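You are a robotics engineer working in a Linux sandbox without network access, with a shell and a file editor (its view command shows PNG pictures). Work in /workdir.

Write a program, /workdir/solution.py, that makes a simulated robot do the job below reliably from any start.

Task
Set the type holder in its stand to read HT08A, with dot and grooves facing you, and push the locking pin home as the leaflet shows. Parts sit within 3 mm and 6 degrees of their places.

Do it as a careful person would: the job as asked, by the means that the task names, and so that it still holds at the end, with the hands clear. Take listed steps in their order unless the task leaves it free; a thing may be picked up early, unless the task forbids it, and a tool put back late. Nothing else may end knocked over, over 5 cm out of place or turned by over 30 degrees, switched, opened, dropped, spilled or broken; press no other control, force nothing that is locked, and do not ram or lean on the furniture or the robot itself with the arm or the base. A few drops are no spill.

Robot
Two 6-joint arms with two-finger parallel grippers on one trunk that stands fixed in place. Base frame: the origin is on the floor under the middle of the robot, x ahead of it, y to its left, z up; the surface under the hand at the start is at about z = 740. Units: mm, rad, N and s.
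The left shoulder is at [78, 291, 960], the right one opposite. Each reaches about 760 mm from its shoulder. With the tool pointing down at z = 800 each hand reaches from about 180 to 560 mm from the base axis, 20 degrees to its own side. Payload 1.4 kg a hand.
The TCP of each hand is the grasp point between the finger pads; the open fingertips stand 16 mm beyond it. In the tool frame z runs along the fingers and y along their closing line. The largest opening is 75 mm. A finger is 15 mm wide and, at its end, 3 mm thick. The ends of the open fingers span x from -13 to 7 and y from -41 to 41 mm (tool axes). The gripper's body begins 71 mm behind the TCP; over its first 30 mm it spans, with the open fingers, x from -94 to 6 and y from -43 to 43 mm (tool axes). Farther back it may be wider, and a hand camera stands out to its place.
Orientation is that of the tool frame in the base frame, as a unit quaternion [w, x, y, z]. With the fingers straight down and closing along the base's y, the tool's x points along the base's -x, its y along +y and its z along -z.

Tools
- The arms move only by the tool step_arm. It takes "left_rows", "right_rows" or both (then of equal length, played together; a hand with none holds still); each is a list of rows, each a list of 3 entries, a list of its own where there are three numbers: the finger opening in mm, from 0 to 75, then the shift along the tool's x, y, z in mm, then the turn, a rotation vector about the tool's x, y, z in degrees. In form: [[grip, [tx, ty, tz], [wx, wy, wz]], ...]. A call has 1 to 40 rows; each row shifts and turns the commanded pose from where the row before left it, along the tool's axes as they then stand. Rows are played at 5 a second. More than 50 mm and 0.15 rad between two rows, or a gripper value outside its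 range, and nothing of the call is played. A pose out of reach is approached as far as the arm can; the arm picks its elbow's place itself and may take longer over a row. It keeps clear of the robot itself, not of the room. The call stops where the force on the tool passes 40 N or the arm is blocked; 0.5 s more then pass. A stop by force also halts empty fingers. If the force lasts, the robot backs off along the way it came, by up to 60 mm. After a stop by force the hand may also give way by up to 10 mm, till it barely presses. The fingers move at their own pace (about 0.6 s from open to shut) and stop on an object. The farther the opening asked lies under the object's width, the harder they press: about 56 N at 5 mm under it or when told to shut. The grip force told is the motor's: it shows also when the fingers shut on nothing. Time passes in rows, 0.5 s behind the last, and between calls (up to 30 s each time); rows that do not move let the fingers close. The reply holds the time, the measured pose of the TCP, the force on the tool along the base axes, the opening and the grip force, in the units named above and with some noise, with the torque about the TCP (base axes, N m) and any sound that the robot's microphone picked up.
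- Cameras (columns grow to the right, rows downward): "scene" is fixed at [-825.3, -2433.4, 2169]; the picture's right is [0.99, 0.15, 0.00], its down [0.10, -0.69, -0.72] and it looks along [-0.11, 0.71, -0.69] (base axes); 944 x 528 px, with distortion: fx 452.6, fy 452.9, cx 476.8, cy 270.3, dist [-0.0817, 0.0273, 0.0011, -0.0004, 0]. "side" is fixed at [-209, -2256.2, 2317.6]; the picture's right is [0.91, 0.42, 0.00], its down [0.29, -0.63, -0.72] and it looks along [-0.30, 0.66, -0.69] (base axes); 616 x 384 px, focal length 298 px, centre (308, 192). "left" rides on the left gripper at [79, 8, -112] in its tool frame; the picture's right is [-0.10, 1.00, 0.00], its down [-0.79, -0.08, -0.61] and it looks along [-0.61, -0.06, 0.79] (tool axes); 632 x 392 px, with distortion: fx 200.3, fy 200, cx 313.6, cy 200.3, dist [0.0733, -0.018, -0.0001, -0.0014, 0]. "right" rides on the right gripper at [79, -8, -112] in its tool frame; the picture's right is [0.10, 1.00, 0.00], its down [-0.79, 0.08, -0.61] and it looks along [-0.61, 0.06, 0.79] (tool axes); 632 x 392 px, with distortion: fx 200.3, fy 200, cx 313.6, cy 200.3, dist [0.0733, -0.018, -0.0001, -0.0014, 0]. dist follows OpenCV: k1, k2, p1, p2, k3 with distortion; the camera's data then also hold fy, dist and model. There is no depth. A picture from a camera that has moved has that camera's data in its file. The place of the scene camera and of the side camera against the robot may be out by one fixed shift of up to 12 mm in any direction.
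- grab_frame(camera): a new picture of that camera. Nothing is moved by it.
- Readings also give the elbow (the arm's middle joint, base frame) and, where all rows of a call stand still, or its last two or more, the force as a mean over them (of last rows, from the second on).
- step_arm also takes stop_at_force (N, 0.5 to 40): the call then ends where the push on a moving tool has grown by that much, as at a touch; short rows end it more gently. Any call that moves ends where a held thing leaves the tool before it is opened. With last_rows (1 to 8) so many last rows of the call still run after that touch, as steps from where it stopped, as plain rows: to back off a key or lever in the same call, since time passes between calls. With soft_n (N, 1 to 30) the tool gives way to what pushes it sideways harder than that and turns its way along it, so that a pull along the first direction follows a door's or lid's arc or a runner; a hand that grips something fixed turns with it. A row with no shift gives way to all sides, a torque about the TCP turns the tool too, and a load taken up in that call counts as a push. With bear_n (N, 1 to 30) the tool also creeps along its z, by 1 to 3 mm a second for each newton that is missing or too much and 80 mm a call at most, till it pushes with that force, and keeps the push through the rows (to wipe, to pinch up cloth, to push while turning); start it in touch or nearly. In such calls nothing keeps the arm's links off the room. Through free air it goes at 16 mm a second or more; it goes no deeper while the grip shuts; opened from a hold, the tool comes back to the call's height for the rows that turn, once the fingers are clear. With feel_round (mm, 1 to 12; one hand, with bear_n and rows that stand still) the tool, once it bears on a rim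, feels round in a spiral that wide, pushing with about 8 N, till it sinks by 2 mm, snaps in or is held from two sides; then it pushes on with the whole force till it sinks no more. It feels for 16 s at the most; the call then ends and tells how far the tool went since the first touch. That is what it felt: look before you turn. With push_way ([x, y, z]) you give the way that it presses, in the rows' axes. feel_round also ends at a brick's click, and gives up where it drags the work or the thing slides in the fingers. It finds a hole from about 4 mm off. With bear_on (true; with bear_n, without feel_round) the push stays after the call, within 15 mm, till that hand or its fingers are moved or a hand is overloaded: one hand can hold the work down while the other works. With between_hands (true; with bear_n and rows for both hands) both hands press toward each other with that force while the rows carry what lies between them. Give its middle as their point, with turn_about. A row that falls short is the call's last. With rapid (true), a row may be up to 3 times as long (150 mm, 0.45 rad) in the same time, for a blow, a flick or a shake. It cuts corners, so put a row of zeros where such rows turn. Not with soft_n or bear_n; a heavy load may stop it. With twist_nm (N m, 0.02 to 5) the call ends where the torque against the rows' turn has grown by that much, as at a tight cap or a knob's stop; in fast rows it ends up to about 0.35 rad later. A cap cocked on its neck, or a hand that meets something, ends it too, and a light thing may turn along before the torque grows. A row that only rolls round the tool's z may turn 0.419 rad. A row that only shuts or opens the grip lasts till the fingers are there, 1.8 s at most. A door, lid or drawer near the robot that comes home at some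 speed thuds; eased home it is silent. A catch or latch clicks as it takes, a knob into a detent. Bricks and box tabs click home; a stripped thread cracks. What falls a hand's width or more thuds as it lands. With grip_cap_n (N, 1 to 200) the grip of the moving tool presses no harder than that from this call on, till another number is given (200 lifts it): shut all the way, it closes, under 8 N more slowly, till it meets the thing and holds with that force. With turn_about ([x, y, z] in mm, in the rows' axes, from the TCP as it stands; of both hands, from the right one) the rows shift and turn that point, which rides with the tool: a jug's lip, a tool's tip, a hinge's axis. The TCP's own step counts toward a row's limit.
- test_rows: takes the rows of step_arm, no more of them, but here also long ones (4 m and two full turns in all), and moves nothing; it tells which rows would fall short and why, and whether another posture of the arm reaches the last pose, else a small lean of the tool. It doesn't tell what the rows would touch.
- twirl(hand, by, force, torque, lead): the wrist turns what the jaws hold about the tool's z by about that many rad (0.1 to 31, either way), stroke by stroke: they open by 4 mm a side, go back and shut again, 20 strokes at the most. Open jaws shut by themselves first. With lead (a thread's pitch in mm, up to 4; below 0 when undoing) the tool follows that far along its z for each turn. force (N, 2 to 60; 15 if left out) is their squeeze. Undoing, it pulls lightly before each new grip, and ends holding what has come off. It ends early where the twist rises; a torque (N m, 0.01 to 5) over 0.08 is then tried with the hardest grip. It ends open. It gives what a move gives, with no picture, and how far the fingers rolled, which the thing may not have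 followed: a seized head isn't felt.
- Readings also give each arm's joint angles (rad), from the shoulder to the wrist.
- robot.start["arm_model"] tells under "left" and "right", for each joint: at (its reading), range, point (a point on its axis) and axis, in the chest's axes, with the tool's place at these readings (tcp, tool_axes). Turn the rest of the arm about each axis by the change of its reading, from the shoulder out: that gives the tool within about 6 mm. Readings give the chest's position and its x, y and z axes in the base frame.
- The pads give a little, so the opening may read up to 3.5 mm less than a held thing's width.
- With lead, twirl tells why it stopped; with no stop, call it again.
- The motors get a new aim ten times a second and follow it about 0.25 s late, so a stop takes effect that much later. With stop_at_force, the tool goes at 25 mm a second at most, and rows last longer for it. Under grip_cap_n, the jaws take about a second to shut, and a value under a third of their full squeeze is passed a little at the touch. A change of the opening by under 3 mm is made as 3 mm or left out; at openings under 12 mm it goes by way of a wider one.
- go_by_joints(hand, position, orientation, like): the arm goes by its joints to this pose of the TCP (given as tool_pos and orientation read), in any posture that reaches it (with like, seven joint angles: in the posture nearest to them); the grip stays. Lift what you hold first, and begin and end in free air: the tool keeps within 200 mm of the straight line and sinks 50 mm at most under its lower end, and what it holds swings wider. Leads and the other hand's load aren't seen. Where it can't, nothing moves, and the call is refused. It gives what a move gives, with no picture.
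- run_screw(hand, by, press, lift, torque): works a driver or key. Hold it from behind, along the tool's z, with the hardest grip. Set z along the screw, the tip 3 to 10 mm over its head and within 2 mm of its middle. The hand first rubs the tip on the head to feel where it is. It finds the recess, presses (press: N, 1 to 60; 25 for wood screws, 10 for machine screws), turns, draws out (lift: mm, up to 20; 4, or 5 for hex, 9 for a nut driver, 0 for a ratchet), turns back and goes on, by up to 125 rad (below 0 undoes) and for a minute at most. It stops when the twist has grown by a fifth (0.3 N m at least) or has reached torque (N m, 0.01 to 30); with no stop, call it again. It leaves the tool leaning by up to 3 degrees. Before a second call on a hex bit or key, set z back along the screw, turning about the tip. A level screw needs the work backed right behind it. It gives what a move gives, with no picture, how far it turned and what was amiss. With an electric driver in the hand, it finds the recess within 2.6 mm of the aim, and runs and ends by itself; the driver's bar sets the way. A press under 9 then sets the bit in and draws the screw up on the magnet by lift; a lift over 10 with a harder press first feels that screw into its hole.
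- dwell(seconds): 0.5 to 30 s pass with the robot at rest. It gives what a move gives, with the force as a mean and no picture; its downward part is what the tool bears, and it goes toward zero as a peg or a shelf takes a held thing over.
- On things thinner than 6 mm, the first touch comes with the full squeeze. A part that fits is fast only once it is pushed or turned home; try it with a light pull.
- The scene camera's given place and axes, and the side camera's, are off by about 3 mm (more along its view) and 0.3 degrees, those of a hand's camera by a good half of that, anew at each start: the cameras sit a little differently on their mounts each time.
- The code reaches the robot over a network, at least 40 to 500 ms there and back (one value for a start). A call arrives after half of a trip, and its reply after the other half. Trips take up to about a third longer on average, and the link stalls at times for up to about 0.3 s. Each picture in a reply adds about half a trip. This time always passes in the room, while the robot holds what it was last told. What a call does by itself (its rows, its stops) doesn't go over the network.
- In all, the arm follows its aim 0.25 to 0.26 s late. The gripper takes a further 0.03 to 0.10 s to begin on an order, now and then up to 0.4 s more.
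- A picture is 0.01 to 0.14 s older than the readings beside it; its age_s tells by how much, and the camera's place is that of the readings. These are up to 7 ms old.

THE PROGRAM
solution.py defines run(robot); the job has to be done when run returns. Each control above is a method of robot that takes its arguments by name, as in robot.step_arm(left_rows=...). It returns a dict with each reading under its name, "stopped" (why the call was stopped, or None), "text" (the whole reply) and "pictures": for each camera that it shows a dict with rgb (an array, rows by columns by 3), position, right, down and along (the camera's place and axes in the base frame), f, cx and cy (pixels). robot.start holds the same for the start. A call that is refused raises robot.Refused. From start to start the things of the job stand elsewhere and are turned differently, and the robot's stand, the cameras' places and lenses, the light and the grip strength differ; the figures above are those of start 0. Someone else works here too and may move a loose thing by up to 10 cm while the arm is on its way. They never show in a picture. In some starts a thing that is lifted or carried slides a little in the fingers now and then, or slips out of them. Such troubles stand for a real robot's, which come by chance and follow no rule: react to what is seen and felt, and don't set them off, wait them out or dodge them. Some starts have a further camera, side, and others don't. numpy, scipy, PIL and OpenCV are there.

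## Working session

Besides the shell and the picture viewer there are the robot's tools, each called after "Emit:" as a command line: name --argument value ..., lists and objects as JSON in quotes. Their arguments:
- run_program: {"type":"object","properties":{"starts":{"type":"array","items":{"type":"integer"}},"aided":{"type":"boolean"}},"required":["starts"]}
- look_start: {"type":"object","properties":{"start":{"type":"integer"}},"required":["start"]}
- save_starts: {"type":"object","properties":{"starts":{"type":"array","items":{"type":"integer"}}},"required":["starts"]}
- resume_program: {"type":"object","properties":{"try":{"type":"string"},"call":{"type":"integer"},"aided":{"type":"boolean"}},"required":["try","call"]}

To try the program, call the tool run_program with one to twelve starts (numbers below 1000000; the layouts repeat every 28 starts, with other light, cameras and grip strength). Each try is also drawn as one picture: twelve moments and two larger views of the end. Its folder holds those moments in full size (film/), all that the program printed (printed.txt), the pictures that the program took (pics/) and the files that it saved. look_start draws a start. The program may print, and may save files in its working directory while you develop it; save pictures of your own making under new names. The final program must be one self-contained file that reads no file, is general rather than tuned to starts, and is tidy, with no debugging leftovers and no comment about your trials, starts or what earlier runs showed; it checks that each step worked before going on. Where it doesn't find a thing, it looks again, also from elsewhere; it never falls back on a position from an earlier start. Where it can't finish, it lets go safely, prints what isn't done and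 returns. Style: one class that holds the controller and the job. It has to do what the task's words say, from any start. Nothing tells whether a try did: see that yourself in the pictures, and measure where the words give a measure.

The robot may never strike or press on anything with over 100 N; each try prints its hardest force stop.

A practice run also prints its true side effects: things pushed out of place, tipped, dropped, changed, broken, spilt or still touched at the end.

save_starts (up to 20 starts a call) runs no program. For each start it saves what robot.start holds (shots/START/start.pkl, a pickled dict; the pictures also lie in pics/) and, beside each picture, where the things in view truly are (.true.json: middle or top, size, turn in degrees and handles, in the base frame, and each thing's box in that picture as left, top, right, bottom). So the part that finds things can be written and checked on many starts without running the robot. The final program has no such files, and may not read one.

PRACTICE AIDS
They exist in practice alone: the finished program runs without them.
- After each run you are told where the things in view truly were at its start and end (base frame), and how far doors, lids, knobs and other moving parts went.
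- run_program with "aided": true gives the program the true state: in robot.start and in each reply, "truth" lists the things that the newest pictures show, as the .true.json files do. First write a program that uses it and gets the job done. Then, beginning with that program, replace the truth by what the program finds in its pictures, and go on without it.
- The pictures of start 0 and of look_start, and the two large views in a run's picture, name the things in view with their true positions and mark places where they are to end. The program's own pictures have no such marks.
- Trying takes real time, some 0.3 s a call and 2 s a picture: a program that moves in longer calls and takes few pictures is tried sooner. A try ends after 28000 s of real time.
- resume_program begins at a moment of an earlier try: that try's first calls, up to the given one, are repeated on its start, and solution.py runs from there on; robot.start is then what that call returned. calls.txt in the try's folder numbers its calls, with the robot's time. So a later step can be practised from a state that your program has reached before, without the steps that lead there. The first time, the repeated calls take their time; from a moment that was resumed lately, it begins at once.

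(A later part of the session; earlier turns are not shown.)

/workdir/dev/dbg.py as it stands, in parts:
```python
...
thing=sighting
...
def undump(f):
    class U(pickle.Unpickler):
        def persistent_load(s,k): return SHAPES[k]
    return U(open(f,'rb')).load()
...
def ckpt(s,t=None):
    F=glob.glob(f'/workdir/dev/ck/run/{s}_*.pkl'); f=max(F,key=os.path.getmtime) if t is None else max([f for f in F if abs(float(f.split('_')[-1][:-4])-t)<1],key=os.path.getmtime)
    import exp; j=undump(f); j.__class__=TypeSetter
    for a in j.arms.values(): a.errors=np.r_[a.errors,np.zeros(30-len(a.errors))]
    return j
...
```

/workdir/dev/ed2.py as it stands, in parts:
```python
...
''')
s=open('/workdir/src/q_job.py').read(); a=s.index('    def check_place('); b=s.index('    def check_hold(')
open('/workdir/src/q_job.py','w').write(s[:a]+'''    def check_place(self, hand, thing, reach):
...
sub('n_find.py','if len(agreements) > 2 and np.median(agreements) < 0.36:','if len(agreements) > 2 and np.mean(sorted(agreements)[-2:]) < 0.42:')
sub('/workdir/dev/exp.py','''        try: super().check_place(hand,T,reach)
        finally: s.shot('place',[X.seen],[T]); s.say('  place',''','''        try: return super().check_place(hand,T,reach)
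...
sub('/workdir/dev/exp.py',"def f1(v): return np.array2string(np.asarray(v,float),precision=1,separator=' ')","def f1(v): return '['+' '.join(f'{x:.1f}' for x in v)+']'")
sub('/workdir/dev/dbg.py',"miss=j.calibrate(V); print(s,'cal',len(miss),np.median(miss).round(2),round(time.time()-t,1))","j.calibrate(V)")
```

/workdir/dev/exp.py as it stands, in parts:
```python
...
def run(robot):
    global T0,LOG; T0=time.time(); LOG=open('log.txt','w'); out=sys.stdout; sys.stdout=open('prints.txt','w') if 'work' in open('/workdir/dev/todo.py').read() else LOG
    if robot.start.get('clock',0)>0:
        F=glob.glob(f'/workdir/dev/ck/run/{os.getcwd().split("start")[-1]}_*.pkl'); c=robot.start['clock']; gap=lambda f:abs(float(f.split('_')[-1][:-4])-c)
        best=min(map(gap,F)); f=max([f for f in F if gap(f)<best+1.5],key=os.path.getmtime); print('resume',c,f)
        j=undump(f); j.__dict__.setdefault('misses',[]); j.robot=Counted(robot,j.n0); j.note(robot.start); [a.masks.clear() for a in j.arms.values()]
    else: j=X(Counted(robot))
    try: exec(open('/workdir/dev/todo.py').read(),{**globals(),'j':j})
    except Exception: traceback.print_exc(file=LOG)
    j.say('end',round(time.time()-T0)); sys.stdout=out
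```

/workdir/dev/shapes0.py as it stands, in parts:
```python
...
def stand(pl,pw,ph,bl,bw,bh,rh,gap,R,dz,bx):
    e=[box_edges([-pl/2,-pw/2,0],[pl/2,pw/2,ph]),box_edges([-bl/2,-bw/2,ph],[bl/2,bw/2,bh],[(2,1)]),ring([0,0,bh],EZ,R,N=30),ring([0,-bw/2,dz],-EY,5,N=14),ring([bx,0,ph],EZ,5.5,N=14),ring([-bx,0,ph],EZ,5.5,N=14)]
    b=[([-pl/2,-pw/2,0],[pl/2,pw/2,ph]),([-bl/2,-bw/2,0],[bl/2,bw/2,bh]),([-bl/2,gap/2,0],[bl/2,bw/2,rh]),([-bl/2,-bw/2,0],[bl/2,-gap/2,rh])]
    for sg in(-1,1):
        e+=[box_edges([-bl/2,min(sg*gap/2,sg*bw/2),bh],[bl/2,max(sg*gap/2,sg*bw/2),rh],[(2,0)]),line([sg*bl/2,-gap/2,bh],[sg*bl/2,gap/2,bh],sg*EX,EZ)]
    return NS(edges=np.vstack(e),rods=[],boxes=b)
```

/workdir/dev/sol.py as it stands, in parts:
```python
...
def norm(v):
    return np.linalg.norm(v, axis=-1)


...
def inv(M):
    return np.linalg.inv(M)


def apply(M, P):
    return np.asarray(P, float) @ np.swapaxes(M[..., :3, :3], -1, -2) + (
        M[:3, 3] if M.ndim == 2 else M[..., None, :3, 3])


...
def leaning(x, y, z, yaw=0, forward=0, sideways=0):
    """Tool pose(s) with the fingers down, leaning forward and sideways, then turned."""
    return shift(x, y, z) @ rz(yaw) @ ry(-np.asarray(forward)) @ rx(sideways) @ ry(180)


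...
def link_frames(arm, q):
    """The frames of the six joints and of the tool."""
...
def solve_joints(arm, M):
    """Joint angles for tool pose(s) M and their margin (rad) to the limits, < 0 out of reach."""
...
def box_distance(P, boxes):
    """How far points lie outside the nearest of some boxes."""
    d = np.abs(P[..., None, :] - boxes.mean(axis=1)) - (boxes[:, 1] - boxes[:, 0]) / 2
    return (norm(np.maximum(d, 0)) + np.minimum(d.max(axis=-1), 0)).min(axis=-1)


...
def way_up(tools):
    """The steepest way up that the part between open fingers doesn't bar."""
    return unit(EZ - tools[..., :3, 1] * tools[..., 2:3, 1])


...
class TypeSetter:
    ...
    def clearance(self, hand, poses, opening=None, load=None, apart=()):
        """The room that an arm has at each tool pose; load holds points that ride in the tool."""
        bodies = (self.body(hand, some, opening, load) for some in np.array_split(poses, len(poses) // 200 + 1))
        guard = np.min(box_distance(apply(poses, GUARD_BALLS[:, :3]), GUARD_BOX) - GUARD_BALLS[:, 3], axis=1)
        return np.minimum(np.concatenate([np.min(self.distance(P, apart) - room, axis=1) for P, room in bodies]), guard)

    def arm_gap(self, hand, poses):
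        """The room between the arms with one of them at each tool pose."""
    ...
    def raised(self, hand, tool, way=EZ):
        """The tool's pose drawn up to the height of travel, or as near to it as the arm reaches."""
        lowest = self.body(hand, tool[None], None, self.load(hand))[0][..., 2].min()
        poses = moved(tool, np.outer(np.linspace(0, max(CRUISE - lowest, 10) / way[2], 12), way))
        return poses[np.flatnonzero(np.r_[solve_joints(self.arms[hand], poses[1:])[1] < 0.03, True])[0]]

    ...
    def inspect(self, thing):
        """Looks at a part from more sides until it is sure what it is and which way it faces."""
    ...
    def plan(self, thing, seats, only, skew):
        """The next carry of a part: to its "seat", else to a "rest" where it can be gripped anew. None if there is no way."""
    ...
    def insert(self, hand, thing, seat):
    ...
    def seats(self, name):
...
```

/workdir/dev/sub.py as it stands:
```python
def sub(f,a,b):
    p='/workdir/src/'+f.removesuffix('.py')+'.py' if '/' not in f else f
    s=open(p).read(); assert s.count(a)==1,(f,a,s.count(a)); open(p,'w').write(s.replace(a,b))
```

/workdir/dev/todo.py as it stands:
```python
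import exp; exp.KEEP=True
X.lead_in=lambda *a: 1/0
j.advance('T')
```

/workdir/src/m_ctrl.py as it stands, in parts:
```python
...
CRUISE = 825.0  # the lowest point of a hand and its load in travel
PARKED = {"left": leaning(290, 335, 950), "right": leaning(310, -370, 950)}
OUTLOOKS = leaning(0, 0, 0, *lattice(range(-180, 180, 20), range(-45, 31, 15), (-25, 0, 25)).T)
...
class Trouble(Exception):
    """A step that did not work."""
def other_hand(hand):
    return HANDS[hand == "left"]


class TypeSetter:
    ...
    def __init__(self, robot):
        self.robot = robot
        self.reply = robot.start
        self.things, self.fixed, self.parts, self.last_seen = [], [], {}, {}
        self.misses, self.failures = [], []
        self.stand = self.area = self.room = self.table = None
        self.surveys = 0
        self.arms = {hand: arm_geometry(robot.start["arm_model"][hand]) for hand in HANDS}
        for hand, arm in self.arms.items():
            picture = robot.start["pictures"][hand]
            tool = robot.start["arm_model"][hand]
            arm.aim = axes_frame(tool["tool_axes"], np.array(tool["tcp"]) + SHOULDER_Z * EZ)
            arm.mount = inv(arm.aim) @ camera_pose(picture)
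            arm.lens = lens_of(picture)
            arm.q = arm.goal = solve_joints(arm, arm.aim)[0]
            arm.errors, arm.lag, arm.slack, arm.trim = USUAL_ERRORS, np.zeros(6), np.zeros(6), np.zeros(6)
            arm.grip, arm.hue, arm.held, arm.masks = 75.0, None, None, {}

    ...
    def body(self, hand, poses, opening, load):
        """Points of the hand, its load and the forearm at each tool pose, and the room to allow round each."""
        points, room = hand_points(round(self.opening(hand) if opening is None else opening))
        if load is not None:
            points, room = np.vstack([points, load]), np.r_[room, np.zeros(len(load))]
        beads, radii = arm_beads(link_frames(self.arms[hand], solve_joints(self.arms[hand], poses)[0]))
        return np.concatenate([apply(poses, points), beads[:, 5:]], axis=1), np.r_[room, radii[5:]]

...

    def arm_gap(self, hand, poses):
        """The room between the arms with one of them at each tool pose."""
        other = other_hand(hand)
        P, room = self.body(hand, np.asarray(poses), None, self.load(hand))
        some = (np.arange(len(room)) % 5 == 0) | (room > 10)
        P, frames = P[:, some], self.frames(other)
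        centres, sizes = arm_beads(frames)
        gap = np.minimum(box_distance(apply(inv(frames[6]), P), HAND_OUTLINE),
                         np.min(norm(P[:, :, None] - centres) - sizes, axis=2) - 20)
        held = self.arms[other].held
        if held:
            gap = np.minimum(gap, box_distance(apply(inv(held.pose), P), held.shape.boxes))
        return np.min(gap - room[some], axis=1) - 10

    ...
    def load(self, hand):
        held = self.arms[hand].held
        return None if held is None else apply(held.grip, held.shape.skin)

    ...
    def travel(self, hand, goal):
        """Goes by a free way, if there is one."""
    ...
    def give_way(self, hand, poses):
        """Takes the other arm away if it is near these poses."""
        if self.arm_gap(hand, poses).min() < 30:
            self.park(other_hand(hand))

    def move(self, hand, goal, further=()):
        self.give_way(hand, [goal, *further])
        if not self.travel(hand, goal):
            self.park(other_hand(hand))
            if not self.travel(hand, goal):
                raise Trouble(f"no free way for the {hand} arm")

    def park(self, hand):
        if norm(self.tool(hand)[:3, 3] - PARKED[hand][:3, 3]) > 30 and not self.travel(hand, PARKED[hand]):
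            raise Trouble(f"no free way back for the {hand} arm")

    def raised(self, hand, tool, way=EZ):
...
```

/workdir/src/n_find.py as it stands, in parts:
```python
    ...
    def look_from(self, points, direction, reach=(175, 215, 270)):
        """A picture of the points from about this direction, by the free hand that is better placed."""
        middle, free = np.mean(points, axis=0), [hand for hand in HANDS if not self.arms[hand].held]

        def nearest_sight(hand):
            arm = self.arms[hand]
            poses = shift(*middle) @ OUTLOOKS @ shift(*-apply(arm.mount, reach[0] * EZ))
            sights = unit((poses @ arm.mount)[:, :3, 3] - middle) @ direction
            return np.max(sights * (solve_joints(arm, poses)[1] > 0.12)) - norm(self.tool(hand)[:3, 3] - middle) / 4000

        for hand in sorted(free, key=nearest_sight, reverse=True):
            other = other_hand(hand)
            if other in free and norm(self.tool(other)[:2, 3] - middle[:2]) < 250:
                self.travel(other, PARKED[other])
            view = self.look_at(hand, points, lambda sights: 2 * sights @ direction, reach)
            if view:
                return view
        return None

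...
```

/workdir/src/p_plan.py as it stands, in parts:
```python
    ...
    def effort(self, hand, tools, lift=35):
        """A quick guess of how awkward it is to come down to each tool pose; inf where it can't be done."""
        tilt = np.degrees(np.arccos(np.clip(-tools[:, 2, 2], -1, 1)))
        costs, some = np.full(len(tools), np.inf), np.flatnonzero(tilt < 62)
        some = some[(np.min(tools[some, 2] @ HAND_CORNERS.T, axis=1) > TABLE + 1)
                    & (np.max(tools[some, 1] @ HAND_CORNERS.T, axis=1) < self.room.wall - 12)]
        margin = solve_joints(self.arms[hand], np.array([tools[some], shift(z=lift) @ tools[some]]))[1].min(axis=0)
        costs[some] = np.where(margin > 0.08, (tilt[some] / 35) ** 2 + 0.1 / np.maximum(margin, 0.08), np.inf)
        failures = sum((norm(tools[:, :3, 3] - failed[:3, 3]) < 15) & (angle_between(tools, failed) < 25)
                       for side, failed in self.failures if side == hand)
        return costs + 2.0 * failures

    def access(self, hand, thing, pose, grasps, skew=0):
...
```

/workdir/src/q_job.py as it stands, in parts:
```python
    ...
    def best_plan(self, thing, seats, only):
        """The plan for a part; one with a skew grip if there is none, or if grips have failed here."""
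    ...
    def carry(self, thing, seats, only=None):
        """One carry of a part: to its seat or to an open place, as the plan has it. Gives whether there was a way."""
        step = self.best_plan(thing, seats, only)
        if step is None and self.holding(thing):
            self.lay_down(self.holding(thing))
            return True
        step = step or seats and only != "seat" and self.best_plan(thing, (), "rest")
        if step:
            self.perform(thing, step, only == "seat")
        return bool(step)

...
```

```bash
cd /workdir && cat > /tmp/t6.py <<'E'
import sys; sys.path.insert(0,'/workdir/dev')
from dbg import *
j=ckpt(6,1102)
T=j.parts['pin']; j.failures=[]
st=j.plan(T,j.seats('pin'),None,0); print(st.hand,st.cost)
tool=T.pose@st.grasp; g=j.raised('right',tool,way_up(tool))
for P in [(290,335,950,0,0),(480,320,950,0,0),(520,300,950,0,20),(520,330,980,0,30),(300,335,1050,0,0),(350,335,1080,0,30),(450,335,1080,0,45),(450,335,1080,0,-45),(560,335,1000,0,-45),(560,335,1000,0,45),(500,335,1150,0,-70),(500,335,1150,0,70)]:
    pose=leaning(*P); q,m=solve_joints(j.arms['left'],pose); j.arms['left'].q=q
    print(P,round(float(m),2),j.arm_gap('right',[g,tool]).round(),j.clearance('left',pose[None]).round(),pose[:3,2])
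import inspect; print(inspect.getsource(leaning))
E
python3 /tmp/t6.py; for f in dev/ck/stock*.pkl; do :; done; python3 - <<'E'
import sys; sys.path.insert(0,'/workdir/dev')
from dbg import *
import re
w={}
for f in glob.glob('/workdir/dev/ck/run/*.pkl'):
    s=int(os.path.basename(f).split('_')[0])
    if s not in w:
        import exp
        try: j=undump(f); w[s]=(j.room.wall,j.stand.pose[:2,3].round())
        except Exception as e: pass
print(sorted(w.items()))
E
```

```text
right 9.319090014612069
(290, 335, 950, 0, 0) 0.34 [-21.  27.] [28.] [ 0.  0. -1.]
(480, 320, 950, 0, 0) -0.02 [-11.  34.] [42.] [ 0.  0. -1.]
(520, 300, 950, 0, 20) 0.51 [10. 43.] [62.] [ 0.34  0.   -0.94]
(520, 330, 980, 0, 30) 0.69 [20. 50.] [32.] [ 0.5   0.   -0.87]
(300, 335, 1050, 0, 0) -0.06 [24. 50.] [28.] [ 0.  0. -1.]
(350, 335, 1080, 0, 30) 0.36 [24. 50.] [28.] [ 0.5   0.   -0.87]
(450, 335, 1080, 0, 45) 0.76 [24. 50.] [28.] [ 0.71  0.   -0.71]
(450, 335, 1080, 0, -45) -3.96 [-33.  16.] [28.] [-0.71  0.   -0.71]
(560, 335, 1000, 0, -45) -7.04 [-43.   5.] [28.] [-0.71  0.   -0.71]
(560, 335, 1000, 0, 45) 1.0 [23. 50.] [28.] [ 0.71  0.   -0.71]
(500, 335, 1150, 0, -70) -6.87 [-39.  10.] [28.] [-0.94  0.   -0.34]
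(500, 335, 1150, 0, 70) 1.22 [24. 50.] [28.] [ 0.94  0.   -0.34]
def leaning(x, y, z, yaw=0, forward=0, sideways=0):
    """Tool pose(s) with the fingers down, leaning forward and sideways, then turned."""
    return shift(x, y, z) @ rz(yaw) @ ry(-np.asarray(forward)) @ rx(sideways) @ ry(180)

[(0, (np.float32(420.0), array([533.,  40.]))), (1, (np.float32(432.0), array([472.,  53.]))), (2, (np.float32(468.0), array([472.,  99.]))), (3, (np.float32(424.0), array([469.,  42.]))), (4, (np.float32(428.0), array([468.,  48.]))), (5, (np.float32(472.0), array([458.,  98.]))), (6, (np.float32(428.0), array([424.,  50.]))), (7, (np.float32(496.0), array([571., 146.]))), (8, (np.float32(468.0), array([525.,  96.]))), (9, (np.float32(480.0), array([516., 109.]))), (11, (np.float32(472.0), array([466.,  99.]))), (14, (np.float32(424.0), array([467.,  48.])))]
```

```bash
cd /workdir && grep -n "PARKED\|self.park" src/*.py && python3 - <<'E'
import sys; sys.path.insert(0,'dev')
from sub import sub
m='src/m_ctrl.py'
sub(m,'''PARKED = {"left": leaning(290, 335, 950), "right": leaning(310, -370, 950)}''',
'''PARKED = {"left": (leaning(290, 335, 950), leaning(350, 335, 1080, 0, 30)),  # aside, and well out of the way
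          "right": (leaning(310, -370, 950), leaning(350, -370, 1080, 0, 30))}''')
sub(m,'''    def arm_gap(self, hand, poses):
        """The room between the arms with one of them at each tool pose."""
        other = other_hand(hand)
        P, room = self.body(hand, np.asarray(poses), None, self.load(hand))
        some = (np.arange(len(room)) % 5 == 0) | (room > 10)
        P, frames = P[:, some], self.frames(other)
''','''    def arm_gap(self, hand, poses, parked=False):
        """The room between the arms with one of them at each tool pose, and the other as it is or parked."""
        other = other_hand(hand)
        P, room = self.body(hand, np.asarray(poses), None, self.load(hand))
        some = (np.arange(len(room)) % 5 == 0) | (room > 10)
        P, frames = P[:, some], self.frames(other)
        if parked:
            frames = link_frames(self.arms[other], solve_joints(self.arms[other], PARKED[other][0])[0])
''')
sub(m,'''            gap = np.minimum(gap, box_distance(apply(inv(held.pose), P), held.shape.boxes))''',
'''            gap = np.minimum(gap, box_distance(apply(inv(frames[6] @ held.grip), P), held.shape.boxes))''')
sub(m,'''            self.park(other_hand(hand))

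    def move(self, hand, goal, further=()):
        self.give_way(hand, [goal, *further])
        if not self.travel(hand, goal):
            self.park(other_hand(hand))
            if not self.travel(hand, goal):
                raise Trouble(f"no free way for the {hand} arm")

    def park(self, hand):
        if norm(self.tool(hand)[:3, 3] - PARKED[hand][:3, 3]) > 30 and not self.travel(hand, PARKED[hand]):
            raise Trouble(f"no free way back for the {hand} arm")
''','''            self.park(other_hand(hand), self.arm_gap(hand, poses, True).min() < 20)

    def move(self, hand, goal, further=()):
        self.give_way(hand, [goal, *further])
        for far in (False, True, None):
            if self.travel(hand, goal):
                return
            if far is not None:
                self.park(other_hand(hand), far)
        raise Trouble(f"no free way for the {hand} arm")

    def park(self, hand, far=False):
        place = PARKED[hand][int(far)]
        if norm(self.tool(hand)[:3, 3] - place[:3, 3]) > 30 and not self.travel(hand, place):
            raise Trouble(f"no free way back for the {hand} arm")
''')
sub('src/n_find.py',"self.travel(other, PARKED[other])","self.travel(other, PARKED[other][0])")
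sub('src/p_plan.py','''        return costs + 2.0 * failures
''','''        across = np.maximum(tools[:, 1, 3] * (1 if hand == "right" else -1) - 150, 0) / 40
        return costs + across + 2.0 * failures ** 2
''')
sub('src/q_job.py','''        step = step or seats and only != "seat" and self.best_plan(thing, (), "rest")
''','''        if step is None and seats and only != "seat" and self.shifted.count(thing.name) < 2:
            self.shifted.append(thing.name)
            step = self.best_plan(thing, (), "rest")
''')
sub(m,"self.misses, self.failures = [], []","self.misses, self.failures, self.shifted = [], [], []")
sub('dev/exp.py',"j.__dict__.setdefault('misses',[]);","j.__dict__.setdefault('shifted',[]);")
sub('dev/dbg.py',"j.__class__=TypeSetter\n","j.__class__=TypeSetter; j.__dict__.setdefault('shifted',[])\n")
E
python3 dev/build.py; echo 'j.work()' > dev/todo.py; cat solution.py; cat L; cat S
```

```text
src/m_ctrl.py:12:PARKED = {"left": leaning(290, 335, 950), "right": leaning(310, -370, 950)}
src/m_ctrl.py:276:            self.park(other_hand(hand))
src/m_ctrl.py:281:            self.park(other_hand(hand))
src/m_ctrl.py:286:        if norm(self.tool(hand)[:3, 3] - PARKED[hand][:3, 3]) > 30 and not self.travel(hand, PARKED[hand]):
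src/n_find.py:41:                self.travel(other, PARKED[other])
src/n_find.py:58:            self.park(other_hand(hand))
src/q_job.py:392:            self.attempt(self.park, hand)
import sys
sys.path.insert(0,'/workdir/dev')
from exp import run
#!/bin/bash
# L start [regex] [run]
cd /workdir; d=$(ls -d runs/${3:-}*_start$1 | tail -1); echo $d; cut -c1-175 $d/log.txt | grep -v '^ *[~^]*$' | grep -E "${2:-.}"
#!/bin/bash
# summary of a run: S start [lines]
./L $1 'stock|!!|rest|NONE|False|find|inspect|end|Error' | cut -c1-${3:-125} | sed -E 's/\] x\[.*\] z\[[^]]*\]/]/' | awk '{k=$0; sub(/^\[[^]]*\]/,"",k); if(c[k]++<1) print}' | head -${2:-22}
```

Emit:
run_program --starts '[7,9,5,2]'

```text
start 7: the program ran to its end; ended at 1563 s after 793 calls; force stops 0; side effects: none; picture: runs/064_start7/film.png
truly, at the start (base frame, mm): type holder middle [494.0, 80.0, 758.0], turned 48.0 degrees; figure eight type middle [521.0, 254.0, 761.0], turned 82.0 degrees; letter a type middle [508.0, 294.0, 761.0], turned -108.0 degrees; letter h type middle [510.0, 181.0, 747.0], turned 88.0 degrees; figure zero type middle [346.0, 123.0, 761.0], turned 161.0 degrees; letter t type middle [366.0, 315.0, 761.0], turned 8.0 degrees; locking pin middle [372.0, 11.0, 745.0], turned -72.0 degrees; letter v type middle [416.0, 270.0, 767.0], turned -91.0 degrees; letter x type middle [415.0, 178.0, 767.0], turned -94.0 degrees; letter m type middle [462.0, 223.0, 767.0], turned -91.0 degrees; type block middle [438.0, 201.0, 748.0], turned -91.0 degrees; medium collet middle [415.0, -165.0, 760.0], turned -90.0 degrees; pin rest middle [450.0, 5.0, 752.0], turned -90.0 degrees; small collet middle [415.0, -230.0, 760.0], turned -90.0 degrees; chuck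 body middle [505.0, -168.0, 779.0], turned -90.0 degrees; large collet middle [415.0, -295.0, 760.0], turned -90.0 degrees
truly, at the end (base frame, mm): type holder middle [570.0, 150.0, 784.0], turned -90.0 degrees; figure eight type middle [527.0, 385.0, 747.0], turned 91.0 degrees; letter a type middle [415.0, 383.0, 761.0], turned 91.0 degrees; letter h type middle [484.0, 318.0, 761.0], turned -143.0 degrees; figure zero type middle [346.0, 123.0, 761.0], turned 161.0 degrees; letter t type middle [366.0, 315.0, 761.0], turned 8.0 degrees; locking pin middle [372.0, 11.0, 745.0], turned -72.0 degrees; knurled nut middle [420.0, -375.0, 752.0], turned -90.0 degrees; large collet middle [415.0, -295.0, 760.0], turned -90.0 degrees; letter v type middle [416.0, 270.0, 767.0], turned -91.0 degrees; small collet middle [415.0, -230.0, 760.0], turned -90.0 degrees; letter x type middle [415.0, 178.0, 767.0], turned -94.0 degrees; letter m type middle [462.0, 223.0, 767.0], turned -91.0 degrees; type block middle [438.0, 201.0, 748.0], turned -91.0 degrees; medium collet middle [415.0, -165.0, 760.0], turned -90.0 degrees; chuck body middle [505.0, -168.0, 779.0], turned -90.0 degrees

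start 9: the program ran to its end; ended at 763 s after 371 calls; force stops 0; side effects: none; picture: runs/064_start9/film.png
truly, at the start (base frame, mm): type holder middle [585.0, 56.0, 773.0], turned 51.0 degrees; figure eight type middle [327.0, -11.0, 761.0], turned -52.0 degrees; letter a type middle [470.0, 218.0, 761.0], turned -74.0 degrees; letter h type middle [415.0, -121.0, 761.0], turned -100.0 degrees; figure zero type middle [437.0, 321.0, 761.0], turned -59.0 degrees; letter t type middle [631.0, 192.0, 761.0], turned 34.0 degrees; locking pin middle [366.0, 203.0, 757.0], turned -165.0 degrees; letter x type middle [323.0, 92.0, 767.0], turned -73.0 degrees; letter v type middle [296.0, 180.0, 767.0], turned -73.0 degrees; pin rest middle [400.0, -45.0, 752.0], turned -90.0 degrees; type block middle [338.0, 121.0, 748.0], turned -73.0 degrees; letter m type middle [353.0, 150.0, 767.0], turned -73.0 degrees; medium collet middle [365.0, -215.0, 760.0], turned -90.0 degrees; chuck body middle [455.0, -218.0, 779.0], turned -90.0 degrees; small collet middle [365.0, -280.0, 760.0], turned -90.0 degrees; holder block middle [550.0, 250.0, 759.0], turned -90.0 degrees
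truly, at the end (base frame, mm): type holder middle [520.0, 101.0, 784.0], turned -90.0 degrees; figure eight type middle [520.0, 84.0, 818.0], turned -91.0 degrees; letter a type middle [520.0, 66.0, 818.0], turned -90.0 degrees; letter h type middle [520.0, 135.0, 818.0], turned -90.0 degrees; figure zero type middle [520.0, 100.0, 818.0], turned -91.0 degrees; letter t type middle [520.0, 118.0, 818.0], turned -90.0 degrees; locking pin middle [513.0, 89.0, 805.0], turned -90.0 degrees; large collet middle [365.0, -345.0, 760.0], turned -90.0 degrees; knurled nut middle [370.0, -425.0, 752.0], turned -90.0 degrees; small collet middle [365.0, -280.0, 760.0], turned -90.0 degrees; medium collet middle [365.0, -215.0, 760.0], turned -90.0 degrees; letter m type middle [353.0, 150.0, 767.0], turned -73.0 degrees; chuck body middle [455.0, -218.0, 779.0], turned -90.0 degrees; type block middle [338.0, 122.0, 748.0], turned -73.0 degrees; letter x type middle [323.0, 93.0, 767.0], turned -73.0 degrees; chuck body middle [525.0, -218.0, 779.0], turned -90.0 degrees

start 5: the program ran to its end; ended at 1241 s after 527 calls; force stops 0; side effects: none; picture: runs/064_start5/film.png
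truly, at the start (base frame, mm): type holder middle [496.0, 148.0, 781.0], turned 147.0 degrees; figure eight type middle [266.0, -8.0, 761.0], turned 128.0 degrees; letter a type middle [433.0, 235.0, 761.0], turned 125.0 degrees; letter h type middle [502.0, -73.0, 761.0], turned -180.0 degrees; figure zero type middle [332.0, -164.0, 761.0], turned 109.0 degrees; letter t type middle [464.0, -3.0, 761.0], turned 90.0 degrees; locking pin middle [416.0, -113.0, 745.0], turned 46.0 degrees; medium collet middle [315.0, -215.0, 760.0], turned -90.0 degrees; chuck body middle [405.0, -218.0, 779.0], turned -90.0 degrees; pin rest middle [350.0, -45.0, 752.0], turned -90.0 degrees; letter v type middle [317.0, 219.0, 767.0], turned -90.0 degrees; letter x type middle [317.0, 127.0, 767.0], turned -90.0 degrees; small collet middle [315.0, -280.0, 760.0], turned -90.0 degrees; letter m type middle [363.0, 173.0, 767.0], turned -90.0 degrees; chuck body middle [475.0, -218.0, 779.0], turned -90.0 degrees; type block middle [340.0, 150.0, 748.0], turned -90.0 degrees
truly, at the end (base frame, mm): type holder middle [470.0, 101.0, 784.0], turned -89.0 degrees; figure eight type middle [470.0, 84.0, 818.0], turned -90.0 degrees; letter a type middle [470.0, 67.0, 818.0], turned -89.0 degrees; letter h type middle [470.0, 135.0, 818.0], turned -89.0 degrees; figure zero type middle [470.0, 101.0, 818.0], turned -89.0 degrees; letter t type middle [470.0, 117.0, 818.0], turned -91.0 degrees; locking pin middle [462.0, 89.0, 805.0], turned -89.0 degrees; large collet middle [315.0, -345.0, 760.0], turned -90.0 degrees; knurled nut middle [320.0, -425.0, 752.0], turned -90.0 degrees; small collet middle [315.0, -280.0, 760.0], turned -90.0 degrees; letter v type middle [317.0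, 219.0, 767.0], turned -90.0 degrees; chuck body middle [405.0, -218.0, 779.0], turned -90.0 degrees; medium collet middle [315.0, -215.0, 760.0], turned -90.0 degrees; letter m type middle [363.0, 173.0, 767.0], turned -90.0 degrees; chuck body middle [475.0, -218.0, 779.0], turned -90.0 degrees; type block middle [340.0, 150.0, 748.0], turned -90.0 degrees

start 2: the program ran to its end; ended at 682 s after 376 calls; force stops 0; side effects: none; picture: runs/064_start2/film.png
truly, at the start (base frame, mm): type holder middle [479.0, 191.0, 773.0], turned 12.0 degrees; figure eight type middle [427.0, 322.0, 761.0], turned 86.0 degrees; letter a type middle [579.0, 93.0, 761.0], turned -157.0 degrees; letter h type middle [412.0, -34.0, 761.0], turned -109.0 degrees; figure zero type middle [345.0, 25.0, 761.0], turned -19.0 degrees; letter t type middle [476.0, 355.0, 761.0], turned -162.0 degrees; locking pin middle [542.0, -121.0, 745.0], turned 169.0 degrees; knurled nut middle [320.0, -425.0, 752.0], turned -90.0 degrees; large collet middle [315.0, -345.0, 760.0], turned -90.0 degrees; letter v type middle [317.0, 219.0, 767.0], turned -90.0 degrees; letter m type middle [363.0, 173.0, 767.0], turned -90.0 degrees; letter x type middle [317.0, 127.0, 767.0], turned -90.0 degrees; small collet middle [315.0, -280.0, 760.0], turned -90.0 degrees; type block middle [340.0, 150.0, 748.0], turned -90.0 degrees; holder block middle [500.0, 250.0, 759.0], turned -90.0 degrees; medium collet middle [315.0, -215.0, 760.0], turned -90.0 degrees
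truly, at the end (base frame, mm): type holder middle [470.0, 100.0, 784.0], turned -90.0 degrees; figure eight type middle [470.0, 84.0, 818.0], turned -90.0 degrees; letter a type middle [470.0, 67.0, 818.0], turned -89.0 degrees; letter h type middle [469.0, 135.0, 818.0], turned -91.0 degrees; figure zero type middle [470.0, 101.0, 818.0], turned -91.0 degrees; letter t type middle [470.0, 118.0, 818.0], turned -90.0 degrees; locking pin middle [463.0, 89.0, 805.0], turned -89.0 degrees; large collet middle [315.0, -345.0, 760.0], turned -90.0 degrees; knurled nut middle [320.0, -425.0, 752.0], turned -90.0 degrees; small collet middle [315.0, -280.0, 760.0], turned -90.0 degrees; letter v type middle [317.0, 219.0, 767.0], turned -90.0 degrees; medium collet middle [315.0, -215.0, 760.0], turned -90.0 degrees; chuck body middle [405.0, -218.0, 779.0], turned -90.0 degrees; letter m type middle [363.0, 173.0, 767.0], turned -90.0 degrees; chuck body middle [475.0, -218.0, 779.0], turned -90.0 degrees; letter x type middle [317.0, 127.0, 767.0], turned -90.0 degrees
```

```bash
cd /workdir; for s in 9 5 2; do ./S $s; done; ./L 7 | grep -v "place m" | cut -c1-170 | head -90
```

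```text
runs/064_start9
[62 t120] stock holder:0.61 pin:0.51 A:0.67 M:0.77 8:0.69 H:0.79 V:0.68 X:0.78 0:0.70 T:0.78 unread 0 stand [515.83 109.7  74
[62 t120] plan holder right c19.5 o43 [  0.    0.  -18.5] rest [ 320. -120.  807.] [ 0.  
[166 t360] plan T left c16.4 o30 [-0. -3.  0.] rest [500.  380.  761.5] [ 0.  0. 90.]
[371 t763] end 601
runs/064_start5
[62 t134] stock holder:0.72 pin:0.68 M:0.83 V:0.85 8:0.77 H:0.81 X:0.84 A:0.76 0:0.75 T:0.81 unread 0 stand [457.98  98.23 73
[143 t337] plan T left c14.6 o30 [0. 0. 0.] rest [380.  340.  761.5] [ 0.  0. 45.]
[229 t532]   lead False [-2.4 0.5 -6.0]3 [-1.8 -1.7 -8.2]1 [-0.8 -1.0 -4.1]8 [-1.0 -1.2 -5.2]14
[230 t536] !! the type 0 didn't go in
[289 t672] plan 8 left c12.0 oinf [-0.03  0.53 15.98] rest [380.  340.  761.5] [  0.   0.
[338 t787] plan A left c14.6 o30 [0. 3. 6.] rest [380.  340.  761.5] [ 0.  0. 45.]
[391 t905] plan pin right c19.9 o30 [9. 0. 4.] rest [451.53 -51.53 747.66] [  0.   -2.9 135. ]
[411 t952] plan NONE pin [451.16 -48.8  891.52] [  1.41 -44.78 133.04]
[411 t952] !! lay_down
[430 t1006]   find pin [436.81 -48.58 746.81] [ -0.08   0.93 -22.18] unread 0
[430 t1006] plan pin right c19.6 o30 [6. 0. 4.] rest [451.53 -51.53 747.66] [  0.   -2.9 135. ]
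[444 t1045] plan NONE pin [446.44 -45.98 897.94] [  2.91 -50.73 131.45]
[461 t1087]   find pin [480.88 -71.58 745.69] [ -1.86  -2.56 162.24] unread 0
[472 t1114] !! the right arm stopped short: stopped in row 10 (right hand): the held thing left the tool; the commanded pose 
[487 t1149]   find pin [474.37 -66.11 745.66] [ -0.01  -2.43 159.86] unread 0
[527 t1240] end 864
runs/064_start2
[62 t107] stock holder:0.68 pin:0.61 M:0.80 V:0.84 H:0.75 T:0.77 8:0.78 X:0.83 0:0.78? A:0.79 unread 0 stand [471.95  98.94 7
[186 t344]   inspect 0 True a0.78 e107 [347.33  24.98 761.11] [ -0.01   0.08 -17.7 ]
[267 t485] plan A left c16.4 o30 [0. 0. 6.] rest [320.  -60.  761.5] [   0.    0. -135.]
[376 t682] end 527
runs/064_start7
[62 t116] stock holder:0.67 pin:0.62 T:0.78 X:0.82 A:0.71 V:0.82 8:0.80 M:0.76 0:0.78? H:0.75 unread 0 stand [571.09 145.85 739.12] [ -0.09   0.17 -90.37]
[62 t116] == CK holder
[62 t116] plan holder right c43.2 o43 [-28.   -6.  -13.5] x[-0.8  0.6 -0. ] z[ 0.6  0.8 -0. ] rest [520. -60. 787.] [135.  90.   0.]
[78 t179]   grip w26.9 a0.57 anch 0.00/163 0.00/60 slip [-2.7 0.6 0.7 -0.7 0.7 -0.1] corr [0.2 -1.1 -0.6 0.0 -0.4 -0.0]
[88 t194] == CK holder
[88 t194] plan holder right c19.9 o43 [ 15.   -0.  -18.5] x[ 0.3 -0.   0.9] z[ 0.9 -0.  -0.3] rest [520. -60. 787.] [-180.   90.    0.]
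[107 t231]   grip w26.9 a0.74 anch 0.00/35 0.00/10 slip [0.8 0.5 0.7 0.3 0.2 0.3] corr [0.9 0.2 -0.9 -0.3 0.2 0.1]
[117 t247] == CK holder
[117 t247] plan holder left c7.8 o43 [ 0.   0.  -9.5] x[ 0.8 -0.   0.6] z[ 0.6 -0.  -0.8] low [9.0 0.0 0.0]
[139 t288]   grip w26.9 a0.58 anch 0.56/103 0.53/49 0.55/19 slip [2.3 -1.6 10.5 -0.3 -2.4 -1.2] corr [-3.7 -0.7 0.8 -0.2 -0.3 -0.3]
[145 t299]   grip w26.9 a0.53 anch 0.59/83 0.53/19 0.51/51 slip [-0.2 1.1 0.4 0.1 0.3 0.4] corr [-1.8 0.1 1.2 -0.3 -0.2 -0.1]
[158 t327]   lead True [-1.4 -1.1 -6.5]-4 [0.0 -0.9 -7.9]-4 [0.5 -1.2 -15.7]-3 [-0.4 -0.6 -16.1]-4 [3.5 -1.4 -39.6]4
[165 t340]   seat a0.80 [0.66, 0.61] [-0.3 0.2 -0.3 -0.1 -0.6 -0.0] 
[165 t340] == CK H
[165 t340] plan H left c35.5 o30 [-0. -3. 11.] x[0.  0.3 0.9] z[ 0.   0.9 -0.3] rest [460. 380. 747.] [-90.   0. 135.]
[181 t366]   ONE VIEW
[181 t366]   grip w13.1 a0.73 anch 0.00/38 slip [-1.7 0.2 1.0 0.1 0.0 0.5] corr [-0.2 -0.2 1.4 -0.1 -0.0 -0.1]
[187 t377] == CK H
[187 t377] plan H left c37.1 o30 [-0. -3.  0.] x[-0. -0.  1.] z[0. 1. 0.] rest [460. 380. 747.] [-90.   0. 180.]
[201 t403]   ONE VIEW
[201 t403]   grip w13.3 a0.74 anch 0.00/98 slip [-4.2 0.2 3.3 -0.0 -4.2 0.5] corr [-0.3 -0.4 0.3 -0.2 -0.2 0.0]
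[207 t414] == CK H
[207 t414] plan H left c25.5 o30 [-0. -3.  0.] x[ 0.  0. -1.] z[0. 1. 0.] rest [380. 380. 747.] [-90.   0. -90.]
[218 t442]   ONE VIEW
[218 t442]   grip w13.1 a0.64 anch 0.00/27 slip [-0.8 0.5 -0.0 0.3 2.0 0.6] corr [0.7 0.3 -0.1 0.2 0.2 0.1]
[228 t458] == CK H
[228 t458] plan H left c11.6 o30 [-0. -3.  0.] x[-0.  -0.5 -0.9] z[ 0.   0.9 -0.5] low [7.0 7.0 0.0]
[242 t481] PLAY [573.13 177.39 887.62] [159.86  42.19 161.37] stopped in row 8 (left hand): the held thing left the tool; the commanded pose is now the measured one [] [4
[242 t481] !! the left arm stopped short: stopped in row 8 (left hand): the held thing left the tool; the commanded pose is now the measured one
[245 t487] == CK H
[257 t511]   find H False unread 2
[257 t511] == CK H
[269 t553]   elev [78, 47, 36, 35, 52, 32] [170, 180, 156, 156, 183, 184]
[269 t553]   inspect H True a0.68 e40 [486.07 314.92 760.44] [ 179.99    0.27 -143.59]
[269 t553]   find H [486.07 314.92 760.44] [ 179.99    0.27 -143.59] unread 1
[269 t553] == CK H
[269 t553] plan 0 left c10.8 o30 [-0. -3.  6.] x[-0.  -0.6 -0.8] z[ 0.   0.8 -0.6] rest [580.  -20.  761.5] [   0.    0. -135.]
[281 t572] !! the type 0 is not in the grip
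[284 t577] == CK H
[284 t577] plan NONE H [486.07 314.92 760.44] [ 179.99    0.27 -143.59]
[284 t577] plan NONE H [486.07 314.92 760.44] [ 179.99    0.27 -143.59]
[284 t577] plan A left c15.5 o30 [0. 0. 6.] x[-0.  -1.  -0.2] z[ 0.   0.2 -1. ] rest [420.  380.  761.5] [  0.   0. -45.]
[302 t624]   grip w13.3 a0.58 anch 0.00/47 0.00/27 slip [-2.6 0.6 2.4 -0.7 1.3 -0.1] corr [0.4 -0.4 0.0 -0.0 0.1 0.0]
[312 t639] == CK H
[312 t639] plan NONE H [486.07 314.92 760.44] [ 179.99    0.27 -143.59]
[312 t639] plan NONE H [486.07 314.92 760.44] [ 179.99    0.27 -143.59]
[312 t639] plan 8 left c15.0 o30 [-3.  0.  0.] x[-1.  0.  0.] z[-0.  0. -1.] rest [520.  380.  761.5] [ 0.  0. 90.]
[329 t681]   ONE VIEW
[329 t681]   grip w13.3 a0.78 anch 0.00/62 slip [-1.9 0.5 4.3 0.3 1.5 0.0] corr [-0.5 -0.4 0.4 -0.3 -0.4 -0.0]
[335 t692] == CK H
[335 t692] plan NONE H [486.07 314.92 760.44] [ 179.99    0.27 -143.59]
[335 t692] plan 8 left c14.7 o30 [0. 0. 0.] x[ 0.   1.  -0.2] z[-0.  -0.2 -1. ] rest [520.  380.  761.5] [ 0.  0. 90.]
[350 t724]   ONE VIEW
[350 t724]   grip w13.3 a0.44 anch 0.00/15 slip [-2.7 0.2 3.2 -1.1 3.1 0.5] corr [0.5 0.3 0.2 -0.3 0.0 -0.1]
[356 t735] == CK H
[356 t735] plan NONE H [486.07 314.92 760.44] [ 179.99    0.27 -143.59]
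[356 t735] plan 8 left c14.7 o30 [0. 0. 0.] x[ 0.   1.  -0.2] z[-0.  -0.2 -1. ] rest [520.  380.  761.5] [ 0.  0. 90.]
[368 t762]   ONE VIEW
[368 t762]   grip w13.3 a0.82 anch 0.00/12 slip [-4.4 0.1 5.3 -0.1 1.3 -0.1] corr [0.1 -0.0 0.7 -0.0 -0.0 -0.1]
[378 t778] == CK H
[378 t778] plan NONE H [486.07 314.92 760.44] [ 179.99    0.27 -143.59]
[378 t778] plan 8 left c14.7 o30 [0. 0. 0.] x[ 0.   1.  -0.2] z[-0.  -0.2 -1. ] rest [520.  380.  761.5] [ 0.  0. 90.]
[394 t808]   ONE VIEW
[394 t808]   grip w13.3 a0.81 anch 0.00/16 slip [-3.5 0.2 5.3 -0.4 1.3 0.1] corr [0.4 -0.4 0.6 -0.1 0.0 0.0]
[404 t824] == CK H
[404 t824] plan NONE H [486.07 314.92 760.44] [ 179.99    0.27 -143.59]
[404 t824] plan 8 left c14.7 o30 [0. 0. 0.] x[ 0.   1.  -0.2] z[-0.  -0.2 -1. ] rest [520.  380.  761.5] [ 0.  0. 90.]
[406 t834] !! the type 8 is not where it was
[406 t834] == CK H
[406 t834] plan NONE H [486.07 314.92 760.44] [ 179.99    0.27 -143.59]
[406 t834] plan A left c14.4 o30 [-3.  0.  0.] x[-1.  0.  0.] z[-0.  0. -1.] rest [420.  380.  761.5] [ 0.  0. 90.]
[420 t867]   ONE VIEW
[420 t867]   grip w13.3 a0.72 anch 0.00/66 slip [-3.7 0.5 5.3 0.5 1.9 -0.0] corr [-0.8 -0.7 0.5 -0.2 -0.2 -0.1]
[430 t882] == CK H
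[430 t882] plan NONE H [486.07 314.92 760.44] [ 179.99    0.27 -143.59]
[430 t882] plan A left c14.2 o30 [0. 3. 0.] x[0. 1. 0.] z[ 0.  0. -1.] rest [420.  380.  761.5] [ 0.  0. 90.]
[446 t916]   ONE VIEW
[446 t916]   grip w13.3 a0.72 anch 0.00/34 slip [-4.9 0.1 2.4 -0.0 0.6 0.1] corr [0.5 0.1 0.6 -0.0 0.0 0.1]
[453 t928] == CK H
[453 t928] plan NONE H [486.07 314.92 760.44] [ 179.99    0.27 -143.59]
[453 t928] plan A left c14.2 o30 [0. 3. 0.] x[0. 1. 0.] z[ 0.  0. -1.] rest [420.  380.  761.5] [ 0.  0. 90.]
[469 t957]   ONE VIEW
[469 t957]   grip w13.3 a0.72 anch 0.00/35 slip [-6.0 0.1 3.8 -0.0 1.5 0.1] corr [0.6 -0.1 0.1 0.2 0.1 0.1]
[476 t969] == CK H
[476 t969] plan NONE H [486.07 314.92 760.44] [ 179.99    0.27 -143.59]
[476 t969] plan A left c14.2 o30 [0. 3. 0.] x[0. 1. 0.] z[ 0.  0. -1.] rest [420.  380.  761.5] [ 0.  0. 90.]
[492 t998]   ONE VIEW
[492 t998]   grip w13.3 a0.72 anch 0.00/37 slip [-5.1 0.0 3.4 0.0 1.1 -0.0] corr [0.8 0.2 0.7 0.1 0.1 0.1]
[498 t1009] == CK H
```

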